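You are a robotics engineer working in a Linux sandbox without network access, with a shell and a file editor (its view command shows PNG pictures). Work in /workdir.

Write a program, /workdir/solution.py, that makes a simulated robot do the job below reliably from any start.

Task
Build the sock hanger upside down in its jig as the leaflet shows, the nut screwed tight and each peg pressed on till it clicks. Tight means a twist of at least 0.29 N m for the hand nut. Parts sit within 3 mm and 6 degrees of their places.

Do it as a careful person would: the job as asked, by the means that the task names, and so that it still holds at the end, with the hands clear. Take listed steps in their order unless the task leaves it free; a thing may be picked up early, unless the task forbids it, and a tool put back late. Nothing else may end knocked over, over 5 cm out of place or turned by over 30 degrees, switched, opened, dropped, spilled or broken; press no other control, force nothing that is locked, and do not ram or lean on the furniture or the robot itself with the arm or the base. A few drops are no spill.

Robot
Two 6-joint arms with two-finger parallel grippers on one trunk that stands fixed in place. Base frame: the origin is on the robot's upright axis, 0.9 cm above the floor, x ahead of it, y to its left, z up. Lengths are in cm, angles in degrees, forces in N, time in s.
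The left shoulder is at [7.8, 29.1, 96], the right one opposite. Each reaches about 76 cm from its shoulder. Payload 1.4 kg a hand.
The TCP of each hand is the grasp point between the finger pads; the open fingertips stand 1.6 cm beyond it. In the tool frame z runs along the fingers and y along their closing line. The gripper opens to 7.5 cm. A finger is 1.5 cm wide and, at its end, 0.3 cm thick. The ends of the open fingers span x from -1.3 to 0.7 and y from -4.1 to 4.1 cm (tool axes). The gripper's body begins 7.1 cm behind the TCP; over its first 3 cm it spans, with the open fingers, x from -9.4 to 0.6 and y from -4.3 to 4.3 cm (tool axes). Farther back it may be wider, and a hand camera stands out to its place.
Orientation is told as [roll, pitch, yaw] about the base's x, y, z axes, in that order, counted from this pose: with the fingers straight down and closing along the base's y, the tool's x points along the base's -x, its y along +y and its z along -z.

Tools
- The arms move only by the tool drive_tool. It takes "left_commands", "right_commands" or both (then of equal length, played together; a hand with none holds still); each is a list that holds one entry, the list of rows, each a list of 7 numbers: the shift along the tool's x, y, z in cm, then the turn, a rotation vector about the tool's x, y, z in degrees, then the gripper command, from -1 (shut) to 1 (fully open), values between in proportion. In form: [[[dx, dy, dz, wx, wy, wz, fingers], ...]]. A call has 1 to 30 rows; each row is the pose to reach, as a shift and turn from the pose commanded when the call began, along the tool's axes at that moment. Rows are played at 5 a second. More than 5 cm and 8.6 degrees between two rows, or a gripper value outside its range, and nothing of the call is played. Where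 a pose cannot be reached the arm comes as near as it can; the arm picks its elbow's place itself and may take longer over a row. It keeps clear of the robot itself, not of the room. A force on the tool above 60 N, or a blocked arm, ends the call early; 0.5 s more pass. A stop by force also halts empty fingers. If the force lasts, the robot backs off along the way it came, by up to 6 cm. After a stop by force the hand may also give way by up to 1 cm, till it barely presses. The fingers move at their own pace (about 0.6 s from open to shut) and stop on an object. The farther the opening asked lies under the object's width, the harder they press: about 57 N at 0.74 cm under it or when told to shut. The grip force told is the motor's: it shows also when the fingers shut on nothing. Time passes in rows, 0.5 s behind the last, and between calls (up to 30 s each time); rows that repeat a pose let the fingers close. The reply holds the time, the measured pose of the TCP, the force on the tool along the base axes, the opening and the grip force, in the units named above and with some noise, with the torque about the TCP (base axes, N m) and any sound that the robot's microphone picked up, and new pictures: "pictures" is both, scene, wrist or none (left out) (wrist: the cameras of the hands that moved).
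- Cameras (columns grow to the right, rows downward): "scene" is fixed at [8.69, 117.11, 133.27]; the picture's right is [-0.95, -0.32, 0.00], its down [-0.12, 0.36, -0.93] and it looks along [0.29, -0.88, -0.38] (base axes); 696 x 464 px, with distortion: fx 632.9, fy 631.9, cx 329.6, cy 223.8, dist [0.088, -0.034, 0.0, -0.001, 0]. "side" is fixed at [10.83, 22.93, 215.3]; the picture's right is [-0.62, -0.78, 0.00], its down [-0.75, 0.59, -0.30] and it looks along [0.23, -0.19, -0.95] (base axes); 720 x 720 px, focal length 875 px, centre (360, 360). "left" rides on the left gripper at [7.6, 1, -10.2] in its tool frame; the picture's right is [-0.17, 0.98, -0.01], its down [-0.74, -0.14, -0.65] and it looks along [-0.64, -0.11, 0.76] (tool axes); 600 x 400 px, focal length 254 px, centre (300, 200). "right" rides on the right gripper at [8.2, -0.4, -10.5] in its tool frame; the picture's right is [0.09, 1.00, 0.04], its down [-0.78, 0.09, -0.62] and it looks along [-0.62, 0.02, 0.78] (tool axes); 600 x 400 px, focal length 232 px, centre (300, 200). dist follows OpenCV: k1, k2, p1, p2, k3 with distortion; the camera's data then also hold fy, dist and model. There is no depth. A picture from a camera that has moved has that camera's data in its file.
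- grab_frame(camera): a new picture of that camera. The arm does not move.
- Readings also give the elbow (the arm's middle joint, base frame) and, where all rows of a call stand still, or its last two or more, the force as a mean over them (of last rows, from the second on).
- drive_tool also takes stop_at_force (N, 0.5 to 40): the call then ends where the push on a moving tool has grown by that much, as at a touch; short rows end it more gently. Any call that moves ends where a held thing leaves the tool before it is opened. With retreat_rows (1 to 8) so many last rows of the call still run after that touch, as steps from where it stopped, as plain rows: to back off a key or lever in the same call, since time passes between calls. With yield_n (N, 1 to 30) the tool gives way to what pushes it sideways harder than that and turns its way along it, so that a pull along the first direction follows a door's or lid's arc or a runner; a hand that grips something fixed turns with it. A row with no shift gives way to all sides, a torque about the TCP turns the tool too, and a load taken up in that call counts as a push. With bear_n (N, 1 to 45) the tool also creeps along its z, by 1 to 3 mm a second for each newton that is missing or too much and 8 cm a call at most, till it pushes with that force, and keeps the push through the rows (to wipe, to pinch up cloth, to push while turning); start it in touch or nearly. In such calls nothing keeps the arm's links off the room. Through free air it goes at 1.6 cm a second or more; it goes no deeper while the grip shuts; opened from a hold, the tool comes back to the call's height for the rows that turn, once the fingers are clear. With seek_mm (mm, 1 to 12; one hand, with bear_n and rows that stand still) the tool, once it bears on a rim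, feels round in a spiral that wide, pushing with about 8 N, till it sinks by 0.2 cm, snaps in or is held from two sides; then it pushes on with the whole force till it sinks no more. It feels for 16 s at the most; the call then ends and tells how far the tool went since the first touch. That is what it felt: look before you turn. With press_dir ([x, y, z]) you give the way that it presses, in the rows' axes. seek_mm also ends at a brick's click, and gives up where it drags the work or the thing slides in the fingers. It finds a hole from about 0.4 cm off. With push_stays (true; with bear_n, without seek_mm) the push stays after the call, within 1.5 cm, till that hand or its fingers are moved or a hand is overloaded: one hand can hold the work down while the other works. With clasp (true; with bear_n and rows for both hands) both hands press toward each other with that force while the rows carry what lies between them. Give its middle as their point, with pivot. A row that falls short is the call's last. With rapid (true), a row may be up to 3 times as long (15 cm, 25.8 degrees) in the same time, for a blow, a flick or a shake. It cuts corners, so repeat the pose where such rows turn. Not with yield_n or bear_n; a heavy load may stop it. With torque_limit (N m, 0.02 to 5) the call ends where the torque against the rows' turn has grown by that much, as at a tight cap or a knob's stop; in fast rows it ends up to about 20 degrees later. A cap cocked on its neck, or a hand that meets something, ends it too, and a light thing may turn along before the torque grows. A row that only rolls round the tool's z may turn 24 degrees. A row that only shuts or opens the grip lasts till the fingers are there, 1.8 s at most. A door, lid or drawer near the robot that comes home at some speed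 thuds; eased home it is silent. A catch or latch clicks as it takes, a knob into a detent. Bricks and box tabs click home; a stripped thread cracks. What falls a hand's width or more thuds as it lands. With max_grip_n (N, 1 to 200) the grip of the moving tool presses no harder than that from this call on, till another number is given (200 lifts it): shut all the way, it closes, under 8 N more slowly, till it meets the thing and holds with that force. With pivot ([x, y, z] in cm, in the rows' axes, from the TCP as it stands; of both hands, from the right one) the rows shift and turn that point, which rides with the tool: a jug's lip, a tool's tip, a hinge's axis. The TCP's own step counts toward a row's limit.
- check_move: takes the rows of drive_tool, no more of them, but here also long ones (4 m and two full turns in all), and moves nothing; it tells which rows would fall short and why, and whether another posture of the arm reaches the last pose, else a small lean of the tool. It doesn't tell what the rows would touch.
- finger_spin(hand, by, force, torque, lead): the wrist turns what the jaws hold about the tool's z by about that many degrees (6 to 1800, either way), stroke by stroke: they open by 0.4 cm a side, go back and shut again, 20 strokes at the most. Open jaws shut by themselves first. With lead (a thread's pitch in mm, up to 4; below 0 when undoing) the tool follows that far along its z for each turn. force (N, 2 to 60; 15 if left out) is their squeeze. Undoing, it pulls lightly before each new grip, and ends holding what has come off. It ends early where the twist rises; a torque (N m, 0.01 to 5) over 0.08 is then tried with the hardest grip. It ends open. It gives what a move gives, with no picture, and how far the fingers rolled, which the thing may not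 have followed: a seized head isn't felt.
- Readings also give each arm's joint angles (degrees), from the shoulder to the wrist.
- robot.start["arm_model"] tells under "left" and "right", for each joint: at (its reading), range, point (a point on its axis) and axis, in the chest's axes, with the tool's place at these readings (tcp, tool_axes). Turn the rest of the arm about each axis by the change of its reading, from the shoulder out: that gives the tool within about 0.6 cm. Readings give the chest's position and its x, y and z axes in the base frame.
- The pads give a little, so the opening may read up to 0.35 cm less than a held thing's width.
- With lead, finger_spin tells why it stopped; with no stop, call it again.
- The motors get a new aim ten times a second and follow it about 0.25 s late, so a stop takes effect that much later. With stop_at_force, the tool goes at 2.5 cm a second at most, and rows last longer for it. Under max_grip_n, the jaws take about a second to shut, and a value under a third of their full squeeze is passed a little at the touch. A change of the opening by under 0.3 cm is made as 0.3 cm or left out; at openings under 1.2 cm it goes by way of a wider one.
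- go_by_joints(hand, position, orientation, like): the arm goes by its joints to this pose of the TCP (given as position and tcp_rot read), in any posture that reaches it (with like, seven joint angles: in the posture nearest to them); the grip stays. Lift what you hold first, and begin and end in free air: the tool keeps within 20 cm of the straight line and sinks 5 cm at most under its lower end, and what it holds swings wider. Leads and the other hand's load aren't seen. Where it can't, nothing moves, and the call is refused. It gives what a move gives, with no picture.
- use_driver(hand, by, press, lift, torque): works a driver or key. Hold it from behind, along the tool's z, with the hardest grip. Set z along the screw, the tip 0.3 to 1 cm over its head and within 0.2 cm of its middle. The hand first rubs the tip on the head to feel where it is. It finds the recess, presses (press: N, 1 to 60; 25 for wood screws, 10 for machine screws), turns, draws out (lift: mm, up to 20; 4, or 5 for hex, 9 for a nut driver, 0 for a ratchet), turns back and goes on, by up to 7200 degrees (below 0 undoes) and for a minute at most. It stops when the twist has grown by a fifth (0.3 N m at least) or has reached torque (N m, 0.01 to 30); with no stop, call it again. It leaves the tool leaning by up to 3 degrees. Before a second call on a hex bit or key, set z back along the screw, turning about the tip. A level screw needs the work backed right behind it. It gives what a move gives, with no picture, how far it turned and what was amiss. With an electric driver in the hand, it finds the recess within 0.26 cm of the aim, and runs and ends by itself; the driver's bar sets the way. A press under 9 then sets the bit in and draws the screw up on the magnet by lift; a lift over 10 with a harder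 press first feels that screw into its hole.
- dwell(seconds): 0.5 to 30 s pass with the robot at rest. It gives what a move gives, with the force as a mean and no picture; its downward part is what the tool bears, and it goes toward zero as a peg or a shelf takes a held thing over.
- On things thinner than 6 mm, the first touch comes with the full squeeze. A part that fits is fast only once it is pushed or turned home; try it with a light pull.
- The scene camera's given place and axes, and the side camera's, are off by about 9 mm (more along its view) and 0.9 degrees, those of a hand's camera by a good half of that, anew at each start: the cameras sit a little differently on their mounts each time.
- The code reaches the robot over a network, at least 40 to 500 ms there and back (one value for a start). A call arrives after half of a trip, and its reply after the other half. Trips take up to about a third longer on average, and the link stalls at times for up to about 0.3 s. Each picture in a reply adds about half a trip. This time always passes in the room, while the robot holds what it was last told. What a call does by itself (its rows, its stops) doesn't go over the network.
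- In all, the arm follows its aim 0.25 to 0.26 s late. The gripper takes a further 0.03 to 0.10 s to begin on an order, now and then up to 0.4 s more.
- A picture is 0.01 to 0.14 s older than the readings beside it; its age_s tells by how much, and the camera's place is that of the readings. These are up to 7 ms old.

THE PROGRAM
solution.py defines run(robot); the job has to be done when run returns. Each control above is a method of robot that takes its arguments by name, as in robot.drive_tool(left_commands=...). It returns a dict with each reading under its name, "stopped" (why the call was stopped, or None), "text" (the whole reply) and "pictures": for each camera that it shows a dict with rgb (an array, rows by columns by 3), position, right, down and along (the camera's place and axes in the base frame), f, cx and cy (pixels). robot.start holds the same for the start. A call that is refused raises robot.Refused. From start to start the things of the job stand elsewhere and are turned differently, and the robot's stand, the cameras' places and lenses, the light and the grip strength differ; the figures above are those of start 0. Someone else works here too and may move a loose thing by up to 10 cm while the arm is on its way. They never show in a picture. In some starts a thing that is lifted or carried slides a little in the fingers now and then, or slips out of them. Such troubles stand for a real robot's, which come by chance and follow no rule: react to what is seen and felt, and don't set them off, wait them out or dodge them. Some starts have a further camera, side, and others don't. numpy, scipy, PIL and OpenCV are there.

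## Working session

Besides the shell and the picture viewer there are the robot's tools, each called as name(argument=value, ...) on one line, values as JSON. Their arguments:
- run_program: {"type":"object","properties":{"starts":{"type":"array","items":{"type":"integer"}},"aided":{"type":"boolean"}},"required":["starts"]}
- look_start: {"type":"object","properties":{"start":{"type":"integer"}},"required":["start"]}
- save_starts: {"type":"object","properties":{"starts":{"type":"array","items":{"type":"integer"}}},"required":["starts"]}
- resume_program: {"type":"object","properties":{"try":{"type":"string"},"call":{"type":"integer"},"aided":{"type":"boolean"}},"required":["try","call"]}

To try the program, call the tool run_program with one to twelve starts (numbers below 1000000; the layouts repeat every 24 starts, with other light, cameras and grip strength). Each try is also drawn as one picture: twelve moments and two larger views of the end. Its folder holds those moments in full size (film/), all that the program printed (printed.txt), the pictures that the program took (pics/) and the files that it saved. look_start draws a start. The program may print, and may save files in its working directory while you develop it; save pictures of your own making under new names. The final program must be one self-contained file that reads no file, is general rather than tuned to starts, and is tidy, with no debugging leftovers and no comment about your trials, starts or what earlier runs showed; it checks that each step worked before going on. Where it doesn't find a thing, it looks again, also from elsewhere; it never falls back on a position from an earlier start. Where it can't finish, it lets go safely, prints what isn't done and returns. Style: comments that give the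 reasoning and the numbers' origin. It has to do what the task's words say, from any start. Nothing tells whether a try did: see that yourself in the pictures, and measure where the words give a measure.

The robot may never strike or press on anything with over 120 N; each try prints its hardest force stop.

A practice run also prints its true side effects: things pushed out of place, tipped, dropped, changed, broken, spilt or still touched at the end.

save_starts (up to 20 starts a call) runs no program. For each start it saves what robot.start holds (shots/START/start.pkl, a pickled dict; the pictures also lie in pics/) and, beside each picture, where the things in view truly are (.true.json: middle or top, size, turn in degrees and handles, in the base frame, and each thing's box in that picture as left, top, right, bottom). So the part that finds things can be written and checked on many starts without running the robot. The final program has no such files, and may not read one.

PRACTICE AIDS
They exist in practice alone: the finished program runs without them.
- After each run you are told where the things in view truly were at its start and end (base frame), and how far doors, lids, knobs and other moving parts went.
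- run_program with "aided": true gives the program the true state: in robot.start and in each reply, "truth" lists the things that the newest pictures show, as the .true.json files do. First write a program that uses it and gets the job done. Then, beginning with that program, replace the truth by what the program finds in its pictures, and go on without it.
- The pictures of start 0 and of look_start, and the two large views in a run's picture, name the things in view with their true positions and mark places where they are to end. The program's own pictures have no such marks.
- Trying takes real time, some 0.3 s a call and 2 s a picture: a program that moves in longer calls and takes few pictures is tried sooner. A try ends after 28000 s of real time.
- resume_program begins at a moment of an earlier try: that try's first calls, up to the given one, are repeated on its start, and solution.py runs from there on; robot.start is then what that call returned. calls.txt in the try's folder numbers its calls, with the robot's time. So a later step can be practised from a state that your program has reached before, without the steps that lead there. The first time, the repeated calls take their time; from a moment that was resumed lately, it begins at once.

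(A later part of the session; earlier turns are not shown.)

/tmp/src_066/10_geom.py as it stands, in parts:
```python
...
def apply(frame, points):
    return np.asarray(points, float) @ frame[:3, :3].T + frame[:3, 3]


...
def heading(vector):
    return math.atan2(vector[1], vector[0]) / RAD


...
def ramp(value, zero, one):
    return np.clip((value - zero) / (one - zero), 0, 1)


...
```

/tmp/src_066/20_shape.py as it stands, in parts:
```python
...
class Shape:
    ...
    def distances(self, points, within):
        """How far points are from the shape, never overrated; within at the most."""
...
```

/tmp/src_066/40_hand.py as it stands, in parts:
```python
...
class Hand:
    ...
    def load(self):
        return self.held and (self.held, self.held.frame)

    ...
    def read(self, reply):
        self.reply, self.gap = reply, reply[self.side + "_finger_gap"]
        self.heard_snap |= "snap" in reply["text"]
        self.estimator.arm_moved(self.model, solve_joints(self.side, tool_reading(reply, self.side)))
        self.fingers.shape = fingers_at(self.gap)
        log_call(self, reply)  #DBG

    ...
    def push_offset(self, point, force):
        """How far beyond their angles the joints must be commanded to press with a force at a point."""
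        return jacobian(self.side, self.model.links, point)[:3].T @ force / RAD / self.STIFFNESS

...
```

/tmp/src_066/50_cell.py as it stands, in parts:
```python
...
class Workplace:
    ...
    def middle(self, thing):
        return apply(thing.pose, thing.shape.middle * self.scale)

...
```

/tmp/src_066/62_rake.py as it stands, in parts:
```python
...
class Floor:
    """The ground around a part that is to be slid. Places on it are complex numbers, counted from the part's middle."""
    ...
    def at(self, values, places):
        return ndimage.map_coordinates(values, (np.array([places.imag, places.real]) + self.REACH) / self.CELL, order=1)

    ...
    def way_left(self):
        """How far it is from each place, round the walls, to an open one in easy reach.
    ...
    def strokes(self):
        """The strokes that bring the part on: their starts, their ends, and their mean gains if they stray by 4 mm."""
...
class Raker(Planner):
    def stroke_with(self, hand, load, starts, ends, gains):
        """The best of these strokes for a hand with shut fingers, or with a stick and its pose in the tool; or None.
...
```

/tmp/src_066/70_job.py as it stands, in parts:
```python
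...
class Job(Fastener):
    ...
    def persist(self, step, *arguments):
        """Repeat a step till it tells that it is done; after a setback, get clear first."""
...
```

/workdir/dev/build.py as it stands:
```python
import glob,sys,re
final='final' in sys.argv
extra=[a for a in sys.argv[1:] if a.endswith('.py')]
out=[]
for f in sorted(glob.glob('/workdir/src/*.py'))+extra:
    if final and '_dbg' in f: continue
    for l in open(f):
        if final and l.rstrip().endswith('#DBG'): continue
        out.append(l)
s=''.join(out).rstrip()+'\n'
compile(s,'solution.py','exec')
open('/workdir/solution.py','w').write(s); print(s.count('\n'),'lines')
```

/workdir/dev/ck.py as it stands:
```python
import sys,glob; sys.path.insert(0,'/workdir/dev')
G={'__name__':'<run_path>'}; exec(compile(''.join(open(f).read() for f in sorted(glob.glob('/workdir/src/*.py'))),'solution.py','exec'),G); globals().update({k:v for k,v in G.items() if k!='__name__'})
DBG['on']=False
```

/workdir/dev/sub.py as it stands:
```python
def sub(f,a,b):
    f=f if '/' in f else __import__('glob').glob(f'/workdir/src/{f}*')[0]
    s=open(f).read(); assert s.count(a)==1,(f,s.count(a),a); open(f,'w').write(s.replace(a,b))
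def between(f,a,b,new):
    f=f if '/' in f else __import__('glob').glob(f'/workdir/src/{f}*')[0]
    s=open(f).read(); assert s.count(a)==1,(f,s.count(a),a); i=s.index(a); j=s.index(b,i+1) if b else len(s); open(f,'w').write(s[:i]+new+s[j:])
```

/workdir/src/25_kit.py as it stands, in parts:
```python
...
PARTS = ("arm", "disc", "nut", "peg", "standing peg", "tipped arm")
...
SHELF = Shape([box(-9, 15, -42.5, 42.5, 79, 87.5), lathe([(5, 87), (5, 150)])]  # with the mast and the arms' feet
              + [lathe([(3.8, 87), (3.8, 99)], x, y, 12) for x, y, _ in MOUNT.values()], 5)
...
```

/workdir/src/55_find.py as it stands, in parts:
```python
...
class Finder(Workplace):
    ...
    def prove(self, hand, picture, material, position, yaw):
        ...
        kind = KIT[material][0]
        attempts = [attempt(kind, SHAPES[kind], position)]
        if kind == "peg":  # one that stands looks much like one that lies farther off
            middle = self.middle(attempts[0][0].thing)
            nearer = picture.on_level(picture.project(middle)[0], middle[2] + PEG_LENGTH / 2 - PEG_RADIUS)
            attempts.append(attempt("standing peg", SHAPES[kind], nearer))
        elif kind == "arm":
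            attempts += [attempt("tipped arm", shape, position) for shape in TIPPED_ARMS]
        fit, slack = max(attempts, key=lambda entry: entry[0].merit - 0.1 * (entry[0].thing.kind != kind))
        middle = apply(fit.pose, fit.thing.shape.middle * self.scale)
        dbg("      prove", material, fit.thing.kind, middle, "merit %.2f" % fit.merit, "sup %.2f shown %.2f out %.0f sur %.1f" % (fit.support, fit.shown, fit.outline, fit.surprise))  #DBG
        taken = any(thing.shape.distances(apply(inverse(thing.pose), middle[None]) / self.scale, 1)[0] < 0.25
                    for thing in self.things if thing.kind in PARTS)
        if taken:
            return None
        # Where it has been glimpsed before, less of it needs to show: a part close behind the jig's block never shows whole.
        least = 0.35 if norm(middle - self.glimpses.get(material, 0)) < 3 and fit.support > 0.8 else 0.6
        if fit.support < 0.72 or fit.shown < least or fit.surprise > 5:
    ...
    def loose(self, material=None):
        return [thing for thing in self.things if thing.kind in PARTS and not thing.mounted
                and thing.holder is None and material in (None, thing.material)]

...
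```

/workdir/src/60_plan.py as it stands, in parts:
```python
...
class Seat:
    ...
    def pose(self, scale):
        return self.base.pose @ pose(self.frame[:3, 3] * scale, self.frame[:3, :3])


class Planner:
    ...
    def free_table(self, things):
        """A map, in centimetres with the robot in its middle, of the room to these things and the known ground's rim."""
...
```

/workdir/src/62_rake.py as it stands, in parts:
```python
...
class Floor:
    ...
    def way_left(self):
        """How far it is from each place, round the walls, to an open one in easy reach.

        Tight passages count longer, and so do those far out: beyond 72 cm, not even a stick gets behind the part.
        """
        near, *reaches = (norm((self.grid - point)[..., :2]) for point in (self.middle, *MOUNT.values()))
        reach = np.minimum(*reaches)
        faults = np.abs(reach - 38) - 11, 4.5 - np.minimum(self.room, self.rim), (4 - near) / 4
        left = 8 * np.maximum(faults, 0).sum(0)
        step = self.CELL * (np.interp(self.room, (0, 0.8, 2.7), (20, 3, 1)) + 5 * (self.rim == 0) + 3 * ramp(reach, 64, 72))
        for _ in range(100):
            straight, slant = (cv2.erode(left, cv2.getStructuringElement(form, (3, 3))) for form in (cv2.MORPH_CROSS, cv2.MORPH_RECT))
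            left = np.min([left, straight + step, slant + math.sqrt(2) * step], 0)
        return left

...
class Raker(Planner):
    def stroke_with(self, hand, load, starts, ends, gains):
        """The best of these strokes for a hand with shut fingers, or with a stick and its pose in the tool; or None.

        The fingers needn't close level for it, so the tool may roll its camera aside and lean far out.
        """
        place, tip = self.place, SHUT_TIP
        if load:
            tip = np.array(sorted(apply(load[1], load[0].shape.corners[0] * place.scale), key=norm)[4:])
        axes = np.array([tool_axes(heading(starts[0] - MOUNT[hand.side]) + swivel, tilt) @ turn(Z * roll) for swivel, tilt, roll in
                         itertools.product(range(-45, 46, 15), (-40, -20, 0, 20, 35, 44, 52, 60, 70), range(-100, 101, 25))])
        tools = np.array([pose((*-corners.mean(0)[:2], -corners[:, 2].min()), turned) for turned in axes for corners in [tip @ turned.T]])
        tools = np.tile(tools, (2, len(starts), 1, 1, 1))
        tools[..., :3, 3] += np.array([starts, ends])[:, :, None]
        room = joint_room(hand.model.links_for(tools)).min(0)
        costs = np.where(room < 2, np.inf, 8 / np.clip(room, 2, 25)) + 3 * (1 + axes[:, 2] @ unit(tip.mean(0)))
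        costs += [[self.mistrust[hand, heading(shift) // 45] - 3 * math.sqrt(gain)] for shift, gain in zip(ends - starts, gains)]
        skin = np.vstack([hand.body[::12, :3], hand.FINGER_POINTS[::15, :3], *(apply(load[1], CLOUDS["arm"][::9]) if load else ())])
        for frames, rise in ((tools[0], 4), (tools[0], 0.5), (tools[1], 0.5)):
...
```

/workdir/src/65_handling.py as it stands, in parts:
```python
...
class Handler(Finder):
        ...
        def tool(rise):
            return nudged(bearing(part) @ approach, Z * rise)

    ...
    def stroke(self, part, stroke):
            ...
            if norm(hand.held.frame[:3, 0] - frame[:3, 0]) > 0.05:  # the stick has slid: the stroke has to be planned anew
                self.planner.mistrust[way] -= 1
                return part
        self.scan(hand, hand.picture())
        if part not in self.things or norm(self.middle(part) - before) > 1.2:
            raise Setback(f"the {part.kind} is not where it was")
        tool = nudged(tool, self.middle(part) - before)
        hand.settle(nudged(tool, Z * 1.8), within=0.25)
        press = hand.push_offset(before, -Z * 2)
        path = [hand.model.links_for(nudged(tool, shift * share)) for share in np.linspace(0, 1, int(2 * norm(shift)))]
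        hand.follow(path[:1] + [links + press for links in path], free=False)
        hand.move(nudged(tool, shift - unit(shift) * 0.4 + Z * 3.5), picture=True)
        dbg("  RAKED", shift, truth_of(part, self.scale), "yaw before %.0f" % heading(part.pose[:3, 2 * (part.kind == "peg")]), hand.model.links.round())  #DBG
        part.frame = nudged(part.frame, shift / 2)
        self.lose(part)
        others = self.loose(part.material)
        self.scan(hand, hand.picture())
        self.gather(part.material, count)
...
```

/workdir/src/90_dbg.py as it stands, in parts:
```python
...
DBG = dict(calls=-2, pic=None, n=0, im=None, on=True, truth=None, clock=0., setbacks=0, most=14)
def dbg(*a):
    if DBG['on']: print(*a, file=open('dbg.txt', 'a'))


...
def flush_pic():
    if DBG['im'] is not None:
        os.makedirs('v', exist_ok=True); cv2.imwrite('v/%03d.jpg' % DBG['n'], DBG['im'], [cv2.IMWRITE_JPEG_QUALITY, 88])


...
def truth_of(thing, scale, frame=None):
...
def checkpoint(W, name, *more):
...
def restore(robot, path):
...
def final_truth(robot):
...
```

resume_program(try="066_start100", call=116, aided=true)

```text
start 100: the program ran to its end; ended at 445 s after 69 calls; force stops 0; side effects: none; picture: runs/069_start100/film.png
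truly, at the start (base frame, cm): hanger arm middle [25.7, 30.4, 74.4], turned -103.0 degrees; hanger arm middle [42.5, 24.8, 74.4], turned -11.0 degrees; hanger arm middle [38.4, 35.5, 74.4], turned 171.0 degrees; hanger arm middle [38.4, 16.6, 74.4], turned 161.0 degrees; clamp disc middle [62.1, 25.4, 73.8], turned -113.0 degrees; swivel peg middle [35.0, -17.7, 74.1], turned -108.0 degrees; swivel peg middle [30.2, -37.1, 74.1], turned -123.0 degrees; swivel peg middle [49.2, -3.7, 75.0], turned -72.0 degrees; swivel peg middle [22.0, -1.2, 74.1], turned 80.0 degrees; swivel peg middle [49.1, -16.9, 74.9], turned 96.0 degrees; swivel peg middle [33.2, -38.6, 74.1], turned 114.0 degrees; swivel peg middle [42.2, -23.3, 74.9], turned 171.0 degrees; swivel peg middle [34.4, -23.4, 74.1], turned -83.0 degrees; hand nut middle [30.8, -1.0, 75.6], turned 59.0 degrees; swivel peg middle [49.4, 17.3, 74.1], turned -168.0 degrees; hanger hub middle [40.0, 0.8, 79.2], turned -93.0 degrees
truly, at the end (base frame, cm): hanger arm middle [46.8, 6.9, 82.3], turned 53.0 degrees; hanger arm middle [47.8, 28.2, 74.4], turned 28.0 degrees; hanger arm middle [38.4, 35.5, 74.4], turned 171.0 degrees; hanger arm middle [38.4, 16.6, 74.4], turned 161.0 degrees; clamp disc middle [62.1, 25.4, 73.8], turned -113.0 degrees; swivel peg middle [35.0, -17.7, 74.1], turned -108.0 degrees; swivel peg middle [30.2, -37.1, 74.1], turned -123.0 degrees; swivel peg middle [39.4, -45.5, 74.1], turned -122.0 degrees; swivel peg middle [22.0, -1.2, 74.1], turned 80.0 degrees; swivel peg middle [49.1, -16.9, 74.9], turned 96.0 degrees; swivel peg middle [33.2, -38.6, 74.1], turned 114.0 degrees; swivel peg middle [42.2, -23.3, 74.9], turned 171.0 degrees; swivel peg middle [34.4, -23.4, 74.1],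 turned -83.0 degrees; hand nut middle [48.5, -41.2, 74.6], turned 34.0 degrees; swivel peg middle [49.4, 17.3, 74.1], turned -168.0 degrees; hanger hub middle [40.0, 0.8, 79.2], turned -93.0 degrees
```

```bash
cd /workdir; grep -E "try (tipped )?arm \[4[0-9.]+ +2|VIEW|TIPPED|plan time|PICK|SETBACK|felt|lifted|FINAL hanger arm" runs/069_start100/dbg.txt | cut -c1-170
```

```text
        try arm [41.59 24.18  0.  ] [(0.85, 0.95), (0.85, 0.8)] range 53
        try tipped arm [41.59 24.18  0.  ] [(0.54, 0.51), (0.7, 0.84)] range 53
        try tipped arm [41.59 24.18  0.  ] [(0.59, 0.59), (0.85, 0.83)] range 53
        try arm [41.93 24.19  0.  ] [(0.59, 0.33), (0.59, 0.36)] range 51
        try tipped arm [41.93 24.19  0.  ] [(0.82, 0.77), (1.0, 0.89)] range 51
        try tipped arm [41.93 24.19  0.  ] [(0.69, 0.7), (0.97, 0.91)] range 51
VIEW 0
        try arm [41.97 24.8   0.  ] [(0.25, 0.22), (0.25, 0.19)] range 21
        try tipped arm [41.97 24.8   0.  ] [(0.58, 0.78), (0.94, 0.89)] range 21
        try tipped arm [41.97 24.8   0.  ] [(0.65, 0.78), (0.57, 0.77)] range 21
VIEW 1
        try arm [42.73 25.18  0.  ] [(0.55, 0.54), (0.7, 0.55)] range 21
        try tipped arm [42.73 25.18  0.  ] [(0.74, 0.82), (0.94, 0.87)] range 21
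        try tipped arm [42.73 25.18  0.  ] [(0.78, 0.82), (0.6, 0.74)] range 21
VIEW 2
        try arm [41.85 24.86  0.  ] [(0.84, 0.62), (0.83, 0.62)] range 21
        try tipped arm [41.85 24.86  0.  ] [(0.87, 0.87), (0.97, 0.91)] range 21
        try tipped arm [41.85 24.86  0.  ] [(0.87, 0.88), (0.86, 0.84)] range 21
VIEW 3
        try arm [41.88 25.01  0.  ] [(0.41, 0.31), (0.41, 0.31)] range 32
        try tipped arm [41.88 25.01  0.  ] [(0.68, 0.8), (0.93, 0.87)] range 32
        try tipped arm [41.88 25.01  0.  ] [(0.69, 0.81), (0.68, 0.8)] range 32
VIEW 4
        try arm [41.21 25.13  0.  ] [(0.65, 0.48), (0.57, 0.46)] range 24
        try tipped arm [41.21 25.13  0.  ] [(0.56, 0.54), (0.79, 0.69)] range 24
        try tipped arm [41.21 25.13  0.  ] [(0.57, 0.54), (0.57, 0.53)] range 24
VIEW 5
        try arm [41.73 25.2   0.  ] [(0.9, 0.62), (0.9, 0.62)] range 19
        try tipped arm [41.73 25.2   0.  ] [(0.92, 0.84), (1.0, 0.91)] range 19
        try tipped arm [41.73 25.2   0.  ] [(0.93, 0.84), (0.95, 0.88)] range 19
TIPPED [array([41.39, 24.46, 73.99])]
plan time 0.024999141693115234
PICK tipped arm teal left (-3, 0.55, 0, 12) (0, 0) [41.53 24.87 73.25] cost 0.6 relay
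  lifted gap 1.03 TRUE-est [ 0.42 -1.14  0.19] tilt 90/1 yaw -18.0/-18 foot [76.8, 78.4]
  felt [ 0.14 -0.05 -0.22] [-4.4, -1.3, 5.8]
        try arm [46.34 28.94  0.  ] [(1.0, 0.9), (0.61, 0.64)] range 19
        try tipped arm [46.34 28.94  0.  ] [(0.85, 0.61), (0.55, 0.49)] range 19
        try tipped arm [46.34 28.94  0.  ] [(0.55, 0.56), (0.49, 0.52)] range 19
TIPPED []
FINAL hanger arm [(4, 46.8, 6.9, 82.3), (0, 47.8, 28.2, 74.4), (0, 38.4, 35.5, 74.4), (0, 38.4, 16.6, 74.4)]
```

View /workdir/runs/069_start100/film.png

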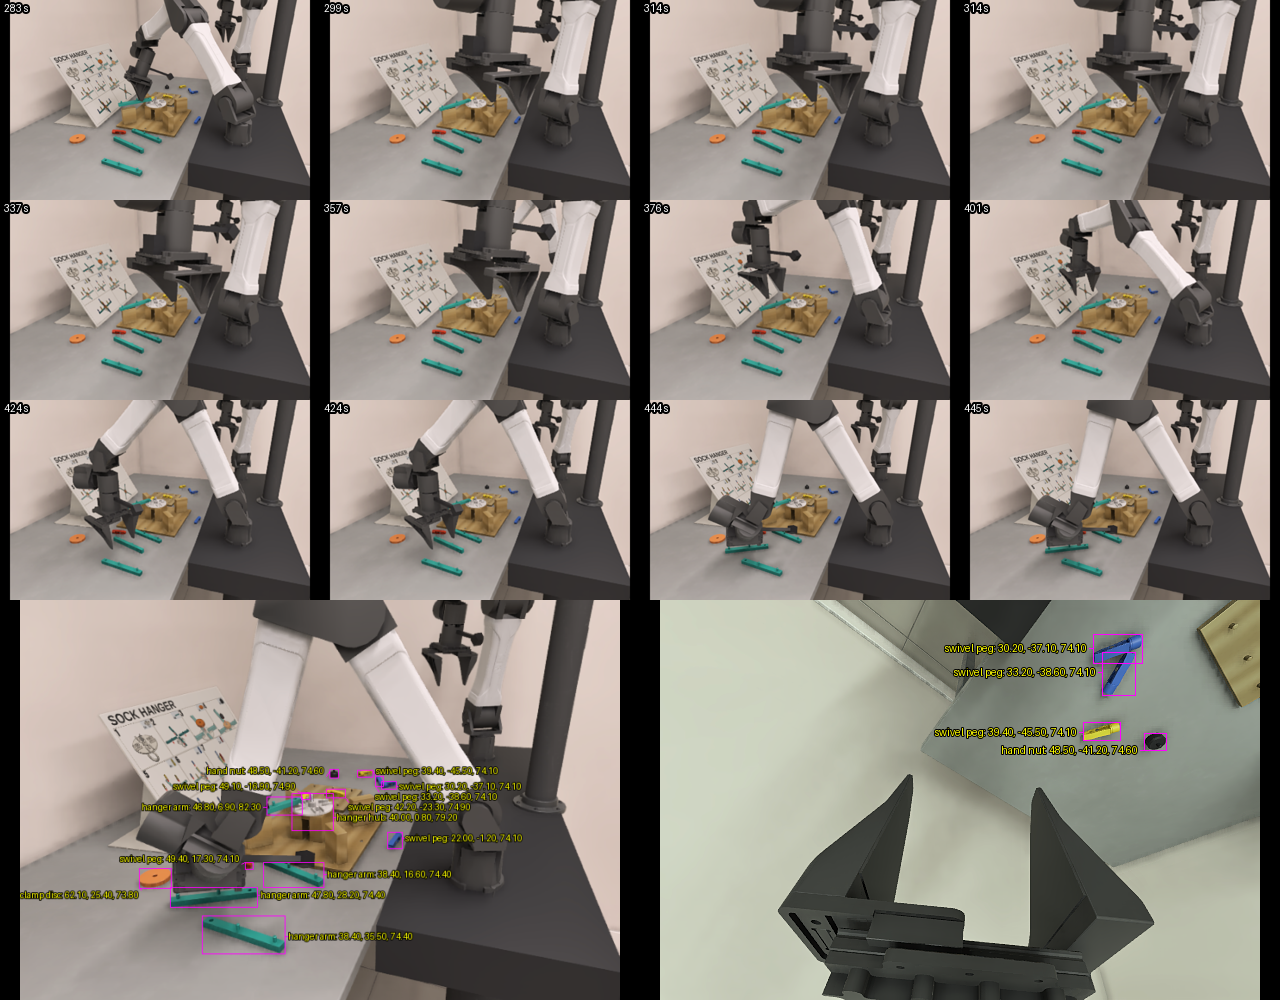

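```bash
cd /workdir && python - <<'E'
exec(open('/workdir/dev/sub.py').read())
sub('55','''        fit, slack = max(attempts, key=lambda entry: entry[0].merit - 0.1 * (entry[0].thing.kind != kind))
''','''        worth = [fit.merit + fit.support * (kind == "arm") - 0.1 * (fit.thing.kind != kind) for fit, _ in attempts]
        fit, slack = attempts[np.argmax(worth)]
''')
import glob,json
S={}
for f in glob.glob('shots/*/**/*.true.json',recursive=True):
    st=f.split('/')[1]; d=json.load(open(f)); d=d if isinstance(d,list) else d.get('things',d)
    for t in d:
        if t['name'] in('swivel peg','hand nut','clamp disc'):
            c=t.get('centre') or t.get('middle'); S.setdefault(st,set()).add((c[0],c[1],t.get('yaw',t.get('turn'))))
print(len(S))
for st in sorted(S,key=int):
    L=[p for p in S[st] if p[0]<20.5 and abs(p[1])<45]
    if L: print(st,L)
E
cat > dev/t_69b.py <<'E'
exec(open('/workdir/dev/ck.py').read())
import time
W,=restore(None,'runs/067_start69/stock.pkl')
for part in W.loose():
  if W.middle(part)[0]<21:
    fl=Floor(W,part,W.planner.free_table(())); S=fl.strokes()
    print(part.material,fl.middle,np.angle(fl.axis,deg=True),len(S[0]))
    o=np.argsort(-S[2])
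    for i in o[:40:2]: print('  ',S[0][i][:2],(S[1]-S[0])[i][:2],round(S[2][i],1))
    left=fl.way_left()
    for y in (8,4,0,-4,-8): print([int(fl.at(left,np.array([complex(x-fl.middle[0],y)]))[0]) for x in range(14,25)])
    for h in W.hands:
        t=time.time(); s=W.planner.stroke_with(h,None,*S)
        print(h.side, s and (round(s.cost,1), apply(s.start,Z*1.58), s.shift, s.start[:3,2], s.start[:3,1]), round(time.time()-t,1))
E
python dev/t_69b.py
```

```text
40
14 [(19.1, -34.5, -93.0), (20.4, -19.1, 130.0)]
38 [(19.3, -34.7, -98.0)]
yellow [ 18.47 -18.03  73.77] 19.253753480997354 169
   [ 15.84 -20.55] [4.3  7.45] 6.4
   [ 16.76 -20.67] [1.49 8.47] 6.2
   [ 16.43 -22.54] [ 1.82 10.34] 6.0
   [ 17.42 -20.48] [1.49 8.47] 5.7
   [ 16.38 -20.63] [4.3  7.45] 5.4
   [ 16.14 -20.66] [1.49 8.47] 4.4
   [ 15.81 -22.53] [ 1.82 10.34] 4.3
   [ 14.86 -19.63] [4.14 3.47] 4.0
   [ 13.4  -20.85] [5.59 4.69] 3.8
   [ 14.45 -21.94] [3.65 6.32] 3.7
   [ 14.89 -22.19] [3.65 6.32] 3.5
   [ 16.38 -20.63] [2.7  4.68] 3.3
   [ 14.81 -19.36] [2.82 1.03] 3.0
   [ 14.74 -19.17] [2.82 1.03] 2.9
   [ 16.12 -22.1 ] [5.25 9.09] 2.8
   [ 12.95 -19.82] [4.6  1.68] 2.7
   [ 14.67 -19.09] [3. 0.] 2.7
   [ 14.67 -18.98] [2.82 1.03] 2.6
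   [ 12.77 -18.73] [4.9 0. ] 2.5
   [ 14.67 -18.38] [3. 0.] 2.5
[64, 58, 52, 46, 40, 34, 30, 26, 27, 29, 39]
[63, 57, 51, 45, 39, 34, 30, 31, 33, 43, 57]
[59, 53, 47, 41, 35, 35, 34, 34, 35, 37, 47]
[57, 51, 45, 39, 39, 38, 38, 39, 40, 47, 63]
[47, 41, 35, 35, 35, 34, 34, 36, 39, 57, 77]
left None 1.2
right (-1.7, array([ 18.75, -15.82,  74.  ]), array([ 1.49, -8.47,  0.  ]), array([-0.27, -0.2 , -0.94]), array([-0.96,  0.09,  0.26])) 0.8
blue [ 19.22 -32.84  73.77] -14.190987858232635 162
   [ 15.37 -31.7 ] [ 8.08 -2.94] 5.4
   [ 15.37 -31.7 ] [ 5.07 -1.85] 4.3
   [ 13.59 -31.05] [ 6.86 -2.5 ] 4.1
   [ 15.38 -31.96] [ 8.08 -2.94] 3.9
   [ 14.14 -30.17] [ 8.04 -6.75] 3.9
   [ 15.78 -31.02] [ 6.59 -5.53] 3.8
   [ 15.32 -32.21] [8.6 0. ] 3.7
   [ 14.33 -29.79] [ 8.04 -6.75] 3.6
   [ 15.64 -31.27] [ 8.08 -2.94] 3.4
   [ 13.85 -30.62] [ 9.87 -3.59] 3.3
   [ 13.77 -30.85] [ 6.86 -2.5 ] 3.2
   [ 15.38 -31.96] [ 5.07 -1.85] 3.1
   [ 15.32 -32.52] [8.6 0. ] 3.0
   [ 13.6  -31.31] [ 6.86 -2.5 ] 2.9
   [ 13.42 -32.52] [10.5  0. ] 2.8
   [ 16.12 -30.77] [ 6.59 -5.53] 2.7
   [ 13.51 -31.54] [ 6.86 -2.5 ] 2.6
   [ 14.66 -29.55] [ 8.04 -6.75] 2.5
   [ 15.32 -32.21] [5.4 0. ] 2.5
   [ 14.14 -30.17] [ 5.59 -4.69] 2.4
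[44, 39, 35, 31, 31, 30, 30, 31, 34, 48, 68]
[37, 33, 29, 28, 27, 26, 26, 28, 35, 53, 61]
[33, 28, 27, 26, 25, 24, 23, 22, 21, 20, 19]
[30, 25, 25, 24, 25, 25, 24, 23, 22, 21, 20]
[31, 25, 21, 20, 21, 21, 21, 22, 22, 23, 23]
left None 0.4
right (-3.6, array([ 19.55, -30.79,  73.93]), array([-1.49, -8.47,  0.  ]), array([-0.34,  0.01, -0.94]), array([ 0.92,  0.22, -0.33])) 0.5
```

```bash
cd /workdir && python - <<'E'
exec(open('/workdir/dev/sub.py').read())
sub('62','''(-40, -20, 0, 20, 35, 44, 52, 60, 70)''','''(-40, -30, -20, 0, 20, 35, 44, 52, 60, 70)''')
sub('62','''        faults = np.abs(reach - 38) - 11, 4.5 - np.minimum(self.room, self.rim), (4 - near) / 4
''','''        shelf = SHELF.distances((self.grid * (1, 1, 0) + Z * 83).reshape(-1, 3), 6).reshape(reach.shape)
        faults = np.abs(reach - 38) - 11, 4.5 - np.minimum(self.room, self.rim), (4 - near) / 4, 5.5 - shelf
''')
sub('62','''        step = self.CELL * (np.interp(self.room, (0, 0.8, 2.7), (20, 3, 1)) + 5 * (self.rim == 0) + 3 * ramp(reach, 64, 72))
''','''        risks = 5 * (self.rim == 0) + 3 * ramp(reach, 64, 72) + 8 * ramp(shelf, 5, 2)
        step = self.CELL * (np.interp(self.room, (0, 0.8, 2.7), (20, 3, 1)) + risks)
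''')
sub('62','''        Tight passages count longer, and so do those far out: beyond 72 cm, not even a stick gets behind the part.''',
'''        Tight passages count longer. So do those far out or by the robot's shelf, where not even a stick gets behind the part.''')
E
grep -n "def distances" -A16 src/20_shape.py; python dev/t_69b.py | grep -v "^   \["
```

```text
91:    def distances(self, points, within):
92-        """How far points are from the shape, never overrated; within at the most."""
93-        out = np.full(len(points), float(within))
94-        near = norm(points[:, None] - self.centres) - self.radii < within
95-        for k in np.flatnonzero(near.any(0)):
96-            normals, limits = self.planes[k]
97-            out[near[:, k]] = np.minimum(out[near[:, k]], (points[near[:, k]] @ normals.T - limits).max(1))
98-        return out
99-
100-    def cloud(self, step):
101-        """The corners and edges, thinned to about one point a step."""
102-        points = np.vstack(self.corners + [self.points])
103-        return points[np.unique(np.round(points / step), axis=0, return_index=True)[1]]
104-
105-
yellow [ 18.47 -18.03  73.77] 19.253753480997354 286
[102, 88, 74, 60, 47, 36, 30, 26, 27, 29, 39]
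[102, 88, 74, 60, 46, 38, 30, 31, 33, 43, 57]
[98, 84, 70, 56, 43, 37, 34, 34, 35, 37, 47]
[97, 83, 69, 55, 47, 41, 38, 39, 40, 47, 63]
[89, 75, 61, 52, 43, 38, 35, 36, 40, 57, 77]
left (-2.6, array([ 18.7 , -15.73,  74.1 ]), array([ 1.5, -2.6,  0. ]), array([-0.33, -0.47, -0.82]), array([ 0.89,  0.15, -0.44])) 1.8
right (-5.2, array([ 18.12, -16.04,  74.  ]), array([ 1.49, -8.47,  0.  ]), array([-0.47, -0.18, -0.87]), array([-0.87, -0.07,  0.48])) 1.6
blue [ 19.22 -32.84  73.77] -14.190987858232635 301
[89, 75, 61, 49, 41, 35, 32, 33, 36, 50, 70]
[79, 65, 52, 43, 35, 30, 27, 28, 35, 53, 61]
[71, 58, 49, 40, 32, 26, 23, 22, 21, 20, 19]
[71, 59, 50, 41, 32, 27, 24, 23, 22, 21, 20]
[78, 64, 51, 42, 34, 28, 25, 24, 23, 23, 23]
left None 1.3
right (-4.0, array([ 17.82, -28.54,  74.11]), array([  1.82, -10.34,   0.  ]), array([-0.41,  0.29, -0.87]), array([ 0.91,  0.14, -0.38])) 2.0
```

```bash
cd /workdir && python - <<'E'
exec(open('/workdir/dev/sub.py').read())
sub('65','''        press = hand.push_offset(before, -Z * 2)
''','''        dbg("  STROKE", hand.side, "part", self.middle(part), truth_of(part, self.scale), "tip", apply(tool, Z * 1.58), "err", hand.model.pose[:3, 3] - tool[:3, 3], "STICK", hand.held and truth_of(hand.held, self.scale))  #DBG
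        press = hand.push_offset(before, -Z * 2)
''')
E
cat > dev/tready.py <<'E'


def run(robot):
    job, = restore(robot, '/workdir/runs/067_start69/stock.pkl')
    job.strokes_left = 16
    try:
        job.persist(job.make_ready); checkpoint(job, 'ready')
    finally:
        final_truth(robot); flush_pic()
E
python dev/build.py dev/tready.py
```

```text
3019 lines
```

resume_program(try="067_start69", call=27, aided=true)

```text
start 69: the program ran to its end; ended at 500 s after 145 calls; force stops 0; side effects: none; picture: runs/070_start69/film.png
truly, at the start (base frame, cm): hanger arm middle [34.0, 13.3, 74.9], turned 66.0 degrees; hanger arm middle [24.8, -7.2, 74.9], turned -99.0 degrees; hanger arm middle [37.1, 7.8, 74.9], turned -100.0 degrees; hanger arm middle [59.2, 0.6, 74.9], turned 16.0 degrees; clamp disc middle [47.0, 1.1, 74.3], turned -174.0 degrees; swivel peg middle [31.0, -29.3, 75.5], turned -94.0 degrees; swivel peg middle [41.4, -36.9, 74.6], turned -101.0 degrees; swivel peg middle [18.5, -17.8, 74.6], turned -161.0 degrees; swivel peg middle [18.9, -32.3, 74.6], turned -12.0 degrees; swivel peg middle [53.4, -32.5, 74.6], turned -159.0 degrees; swivel peg middle [38.3, -29.2, 75.5], turned 155.0 degrees; swivel peg middle [44.9, -57.7, 74.6], turned 179.0 degrees; swivel peg middle [54.2, -10.3, 74.6], turned -96.0 degrees; hand nut middle [45.6, -20.7, 76.1], turned 73.0 degrees; swivel peg middle [50.2, -37.9, 74.6], turned -18.0 degrees; hanger hub middle [37.0, -18.9, 79.8], turned -100.0 degrees
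truly, at the end (base frame, cm): hanger arm middle [49.0, 15.5, 74.9], turned 90.0 degrees; hanger arm middle [43.3, -64.7, 74.9], turned 26.0 degrees; hanger arm middle [37.1, 7.8, 74.9], turned -100.0 degrees; hanger arm middle [59.2, 0.6, 74.9], turned 16.0 degrees; clamp disc middle [47.0, 1.1, 74.3], turned -174.0 degrees; swivel peg middle [34.6, -64.2, 74.6], turned -151.0 degrees; swivel peg middle [41.4, -36.9, 74.6], turned -101.0 degrees; swivel peg middle [20.4, -6.0, 74.6], turned -136.0 degrees; swivel peg middle [18.3, -47.9, 74.6], turned -78.0 degrees; swivel peg middle [53.4, -32.5, 74.6], turned -159.0 degrees; swivel peg middle [51.1, -52.4, 74.6], turned 149.0 degrees; swivel peg middle [44.9, -57.7, 74.6], turned 179.0 degrees; swivel peg middle [40.9, 20.2, 74.6], turned -151.0 degrees; hand nut middle [47.1, -44.3, 75.1], turned 58.0 degrees; swivel peg middle [50.2, -37.9, 74.6], turned -18.0 degrees; pin board middle [30.7, -47.8, 74.6], turned -118.0 degrees
```

```bash
cd /workdir; grep -E "RAKE|STROKE|CLEAR|PICK|SETBACK|ARRIVED" runs/070_start69/dbg.txt | cut -c1-300
```

```text
CLEAR? dark [ 45.92 -20.45  74.57] 0.8 0.9
PICK nut dark right (0, 0.3, 0, 12) (15, 0) [ 45.92 -20.45  74.57] cost 8.7 relay
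CLEAR? yellow [ 31.58 -26.74  75.52] 1.0 0.4
PICK peg yellow right (2.85, -0.47, 180, 34) (0, 0) [ 31.58 -26.74  75.52] cost 8.8 relay
CLEAR? yellow [ 21.02 -17.05  74.64] None None
RAKE? yellow [ 18.53 -17.95  73.78] [('l', -2.7, array([ 1.5, -2.6]), None), ('l', -7.1, array([1.5, 8.5]), 2), ('r', -5.3, array([ 1.5, -8.5]), None), ('r', -6.0, array([1.5, 8.5]), 9)]
PICK arm teal left (3.6, 0.22, 0, -24) (0, 0) [33.75 13.64 73.67] cost 1.8 relay
RAKE? yellow [ 18.53 -17.95  73.85] [('l', -8.5, array([1.5, 8.5]), None)]
  STROKE left part [ 18.48 -17.98  74.57] TRUE-est [0.03 0.18 0.03] tilt 93/93 yaw -161.0/30 foot [73.6, 75.5] tip [ 21.48 -19.74  83.59] err [0.06 0.21 1.66] STICK TRUE-est [0.07 0.03 0.11] tilt 92/91 yaw 9.0/7 foot [75.5, 89.4]
  RAKED [1.49 8.47 0.  ] TRUE-est [0.63 6.98 0.03] tilt 93/93 yaw -175.0/30 foot [73.6, 75.5] yaw before -160 [-53.  21.  47. -43. -39.  -9.]
RAKE? yellow [ 18.98 -11.12  73.86] [('l', -7.1, array([4.3, 7.4]), None)]
  STROKE left part [ 18.97 -11.13  74.61] TRUE-est [ 0.14  0.14 -0.01] tilt 93/92 yaw -175.0/30 foot [73.6, 75.5] tip [ 20.1  -17.02  83.51] err [ 0.04 -0.05  2.02] STICK TRUE-est [ 0.64 -0.    0.36] tilt 75/73 yaw -59.0/-60 foot [76.1, 90.2]
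  RAKED [4.3  7.45 0.  ] TRUE-est [ 1.44  5.24 -0.01] tilt 93/92 yaw -137.0/30 foot [73.6, 75.5] yaw before -173 [-50.  30.  11.  28. -49.  37.]
CLEAR? blue [ 54.04 -12.71  74.63] 8.0 1.8
PICK peg blue right (2.85, -0.47, 0, 44) (0, 0) [ 54.04 -12.71  74.63] cost 11.1 relay
CLEAR? blue [ 40.56 -30.67  75.67] 8.6 3.2
PICK peg blue right (2.85, -0.47, 180, 24) (-10, 0) [ 40.56 -30.67  75.67] cost 11.9 relay
RAKE? blue [ 19.04 -32.59  73.82] [('l', -2.5, array([ 1.5, -8.5]), 2), ('r', -3.7, array([  1.8, -10.3]), None), ('r', -1.2, array([  1.8, -10.3]), 8)]
  STROKE right part [ 19.01 -32.5   74.47] TRUE-est [-0.12  0.2   0.13] tilt 93/93 yaw -12.0/-139 foot [73.6, 75.5] tip [ 17.62 -28.2   74.19] err [ 0.06 -0.04  1.81] STICK None
  RAKED [  1.82 -10.34   0.  ] TRUE-est [ 0.78 -9.2   0.13] tilt 93/93 yaw -22.0/-139 foot [73.6, 75.5] yaw before -13 [-39.  32.  35.  53.  -3.  47.]
RAKE? blue [ 20.03 -41.98  73.82] [('l', 2.6, array([-0.5, -3. ]), 2), ('r', -10.3, array([ -1.8, -10.3]), None), ('r', -7.2, array([ -1.8, -10.3]), 8)]
  STROKE right part [ 20.09 -41.96  74.51] TRUE-est [-0.31  0.27  0.09] tilt 93/94 yaw -22.0/-144 foot [73.6, 75.5] tip [ 20.76 -37.95  74.06] err [ 0.05 -0.06  1.72] STICK None
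  RAKED [ -1.82 -10.34   0.  ] TRUE-est [-2.91 -5.23  0.09] tilt 93/94 yaw -61.0/-144 foot [73.6, 75.5] yaw before -21 [-54.  35.  24.  52.  -3.  18.]
RAKE? blue [ 17.25 -47.34  73.83] [('r', 2.9, array([ 2.3, -1.9]), None), ('r', 0.6, array([ 2.3, -1.9]), 8)]
PICK arm teal right (-4.2, 0.22, 180, -32) (20, 0) [24.64 -7.19 73.82] cost 7.9 relay
RAKE? blue [ 17.24 -47.37  73.84] [('r', -1.7, array([ 2.3, -1.9]), None)]
  STROKE right part [ 17.24 -47.37  74.66] TRUE-est [-0.05  0.18 -0.06] tilt 93/91 yaw -61.0/-158 foot [73.6, 75.5] tip [ 11.46 -52.74  80.38] err [0.08 0.09 1.51] STICK TRUE-est [-0.19  0.33  0.03] tilt 36/37 yaw 67.0/68 foot [75.7, 85.0]
  RAKED [ 2.3  -1.93  0.  ] TRUE-est [ 1.05 -0.52 -0.06] tilt 93/91 yaw -78.0/-158 foot [73.6, 75.5] yaw before -61 [-69.  23.  20.  61. -15.  55.]
```

```bash
cd /workdir && grep -E "^fixture|^pins" runs/067_start69/dbg.txt | cut -c1-250; grep " board " runs/067_start69/dbg.txt | tail -22 | cut -c1-150; echo; grep -E " board |RAKED" runs/070_start69/dbg.txt | tail -30 | cut -c1-150; python - <<'E'
exec(open('/workdir/dev/ck.py').read())
for f in ('runs/067_start69/stock.pkl','runs/070_start69/ready.pkl'):
    W,=restore(None,f)
    print([(t.kind,t.position,heading(t.pose[:3,0]),t.trust, t.shape.corners[0][:,2].max()) for t in W.things if t.kind not in PARTS])
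E
```

```text
fixture jig [(2013, array([ 36., -21.,  74.]), 35), (1066, array([ 39., -17.,  74.]), 25), (985, array([ 36., -26.,  74.]), 40)]
fixture board [(951, array([ 32.  , -48.  ,  73.64]), 50), (475, array([ 29.  , -52.  ,  73.64]), 55), (696, array([ 35.  , -52.  ,  73.64]), 50)]
pins [7.050705, 5.033798]
fixture leaflet [(2128, array([ 60.  , -28.  ,  73.79]), -10), (1211, array([ 61.  , -23.  ,  73.79]), -10), (808, array([ 65.  , -29.  ,  73.79]), 5)]
      v100 board wood sup 1.00 out 349 shown 0.93 sur 2.7 [-0.1  -0.05  0.36  0.56  0.45 -0.63  0.02]
      v100 board wood sup 1.00 out 348 shown 0.93 sur 2.2 [-0.32  0.03  0.03  0.53  0.42 -0.63  0.  ]
      v101 board wood sup 1.00 out 228 shown 0.49 sur 1.9 [-0.47  0.16  0.53 -0.5   0.07 -0.57 -0.  ]
      v102 board wood sup 1.00 out 182 shown 0.42 sur 1.1 [-0.1   0.18 -0.17  0.21  0.09 -0.52 -0.  ]
      v103 board wood sup 0.92 out 172 shown 1.00 sur 1.2 [-0.05 -0.39 -0.07  0.05  0.04 -0.33 -0.  ]
      v104 board wood sup 0.93 out 29 shown 0.15 sur 0.5 [-0.14  0.11 -0.16  0.14  0.04 -0.09 -0.  ]
      v105 board wood sup 0.85 out 25 shown 0.17 sur 1.4 [ 0.24  0.39 -0.38  0.37 -0.04  0.09  0.  ]
      v112 board wood sup 1.00 out 349 shown 0.93 sur 2.4 [ 0.15 -0.2   0.09  0.4   0.34  0.03  0.  ]
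      v113 board wood sup 1.00 out 228 shown 0.49 sur 2.1 [-0.39  0.18  0.47 -0.38  0.21 -0.24 -0.  ]
      v114 board wood sup 1.00 out 182 shown 0.42 sur 1.3 [ 0.01  0.12 -0.16  0.21  0.06 -0.34 -0.  ]
      v115 board wood sup 0.70 out 173 shown 1.00 sur 1.5 [-0.34 -0.04  0.15 -0.18 -0.31 -0.1  -0.  ]
      v116 board wood sup 0.93 out 29 shown 0.15 sur 0.7 [ 0.06  0.14 -0.24  0.2   0.    0.06 -0.  ]
      v117 board wood sup 0.85 out 26 shown 0.17 sur 0.9 [-0.27 -0.19  0.14 -0.16  0.06 -0.17 -0.  ]
      v183 board wood sup 0.99 out 350 shown 0.93 sur 2.7 [ 0.13 -0.23  0.11  0.34  0.26 -0.03  0.  ]
      v186 board wood sup 0.73 out 173 shown 1.00 sur 1.9 [-0.27  0.    0.05 -0.07 -0.12 -0.17 -0.  ]
      v187 board wood sup 0.85 out 26 shown 0.17 sur 0.5 [-0.04 -0.02  0.04 -0.03 -0.   -0.02 -0.  ]
      v188 board wood sup 0.93 out 28 shown 0.15 sur 1.4 [ 0.05  0.07 -0.14  0.13 -0.03  0.03  0.  ]
      v189 board wood sup 1.00 out 230 shown 0.49 sur 1.7 [-0.13  0.19  0.18 -0.03  0.2  -0.07  0.  ]
      v193 board wood sup 1.00 out 182 shown 0.42 sur 1.9 [ 0.09  0.08 -0.07  0.08 -0.02 -0.19  0.  ]
      v198 board wood sup 0.98 out 309 shown 0.43 sur 3.8 [-0.09  0.    0.13 -0.16 -0.18  0.14  0.  ]
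      v199 board wood sup 1.00 out 94 shown 0.17 sur 0.6 [-0.03  0.   -0.01  0.    0.02 -0.05 -0.  ]
      v200 board wood sup 1.00 out 168 shown 0.14 sur 1.5 [ 0.06  0.01  0.01 -0.04 -0.02  0.03  0.  ]

      v4 board wood sup 1.00 out 119 shown 0.07 sur 1.6 [ 0.09  0.01 -0.04 -0.06 -0.06  0.15  0.  ]
      v5 board wood sup 1.00 out 74 shown 0.04 sur 3.9 [-0.13 -0.16  0.19 -0.06  0.09 -0.17 -0.  ]
      v9 board wood sup 0.49 out 333 shown 0.61 sur 2.6 [-0.01 -0.01  0.13 -0.21 -0.06  0.   -0.  ]
      v10 board wood sup 0.57 out 321 shown 0.59 sur 3.5 [-0.17  0.07  0.11  0.09  0.21 -0.28 -0.  ]
      v15 board wood sup 0.80 out 120 shown 0.49 sur 2.2 [ 0.12 -0.    0.04 -0.09  0.19  0.3   0.  ]
  RAKED [1.49 8.47 0.  ] TRUE-est [0.63 6.98 0.03] tilt 93/93 yaw -175.0/30 foot [73.6, 75.5] yaw before -160 [-53.  21.  47. -43. -39.  -9.]
      v16 board wood sup 0.82 out 115 shown 0.53 sur 2.9 [ 0.02  0.02 -0.14  0.17  0.16  0.03 -0.  ]
      v21 board wood sup 0.85 out 160 shown 0.67 sur 1.3 [ 0.06  0.   -0.02 -0.    0.01  0.11  0.  ]
  RAKED [4.3  7.45 0.  ] TRUE-est [ 1.44  5.24 -0.01] tilt 93/92 yaw -137.0/30 foot [73.6, 75.5] yaw before -173 [-50.  30.  11.  28. -49.  37.]
      v22 board wood sup 0.66 out 64 shown 0.29 sur 1.8 [-0.    0.02 -0.11  0.13 -0.06 -0.02  0.  ]
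      v23 board wood sup 0.37 out 125 shown 0.56 sur 2.5 [ 0.03  0.02 -0.19  0.15 -0.07  0.    0.  ]
      v24 board wood sup 0.98 out 121 shown 0.43 sur 0.8 [-0.03  0.   -0.01 -0.01  0.01 -0.06  0.  ]
      v34 board wood sup 0.97 out 301 shown 0.53 sur 1.9 [ 0.01  0.03  0.01 -0.1  -0.02 -0.01  0.  ]
  RAKED [  1.82 -10.34   0.  ] TRUE-est [ 0.78 -9.2   0.13] tilt 93/93 yaw -22.0/-139 foot [73.6, 75.5] yaw before -13 [-39.  32.  35.  53.  -3.  47.]
      v40 board wood sup 1.00 out 199 shown 0.18 sur 3.4 [-0.23  0.29 -0.1   0.51  0.41  0.02  0.  ]
      v41 board wood sup 0.90 out 204 shown 0.28 sur 1.9 [-0.03  0.04 -0.05  0.06  0.02 -0.05  0.  ]
      v42 board wood sup 0.98 out 175 shown 0.21 sur 2.0 [ 0.05 -0.02  0.06 -0.01 -0.09 -0.01  0.  ]
  RAKED [ -1.82 -10.34   0.  ] TRUE-est [-2.91 -5.23  0.09] tilt 93/94 yaw -61.0/-144 foot [73.6, 75.5] yaw before -21 [-54.  35.  24.  52.  -3.  18.]
      v43 board wood sup 0.03 out 269 shown 0.29 sur 0.7 [ 0.05 -0.05  0.01 -0.1  -0.08  0.03  0.  ]
  RAKED [ 2.3  -1.93  0.  ] TRUE-est [ 1.05 -0.52 -0.06] tilt 93/91 yaw -78.0/-158 foot [73.6, 75.5] yaw before -61 [-69.  23.  20.  61. -15.  55.]
      v50 board wood sup 0.04 out 219 shown 0.33 sur 0.3 [ 0.02  0.01 -0.   -0.   -0.02  0.03 -0.  ]
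      v51 board wood sup 0.09 out 276 shown 0.48 sur 1.1 [ 0.16 -0.02  0.07 -0.06 -0.21  0.09  0.  ]
      v52 board wood sup 0.08 out 170 shown 0.40 sur 0.1 [ 0.  0. -0. -0. -0.  0. -0.]
      v53 board wood sup 0.09 out 269 shown 0.48 sur 1.1 [ 0.15 -0.03  0.07 -0.05 -0.2   0.04 -0.  ]
      v54 board wood sup 0.09 out 210 shown 0.57 sur 0.4 [-0.02 -0.02 -0.01  0.01  0.01 -0.02  0.  ]
      v55 board wood sup 0.08 out 250 shown 0.28 sur 0.3 [ 0.03 -0.01 -0.01 -0.02 -0.04  0.02  0.  ]
      v56 board wood sup 0.08 out 241 shown 0.27 sur 1.1 [ 0.09  0.08  0.02  0.09 -0.06  0.02 -0.  ]
[('jig', array([ 37.23, -18.94,  73.77]), 35.565400287287886, 12.0, 0.8), ('hub', array([ 37.23, -18.94,  81.38]), 35.565400287287886, 0.0, 0.0), ('board', array([ 31.58, -48.05,  73.8 ]), 49.00855270972609, 8.0, 1.5), ('leaflet', array([ 60.36, -27.72,  73.77]), -10.065132416078331, 18.0, 26.238591214181874)]
[('jig', array([ 37.06, -18.83,  73.85]), 35.65478691228274, 12.0, 0.8), ('hub', array([ 37.06, -18.83,  81.39]), 35.65478691228274, 0.0, 0.0), ('board', array([ 31.49, -47.66,  73.87]), 49.0613120913457, 8.0, 1.5), ('leaflet', array([ 59.92, -27.49,  73.84]), -10.099417957293031, 18.0, 26.238591214181874)]
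```

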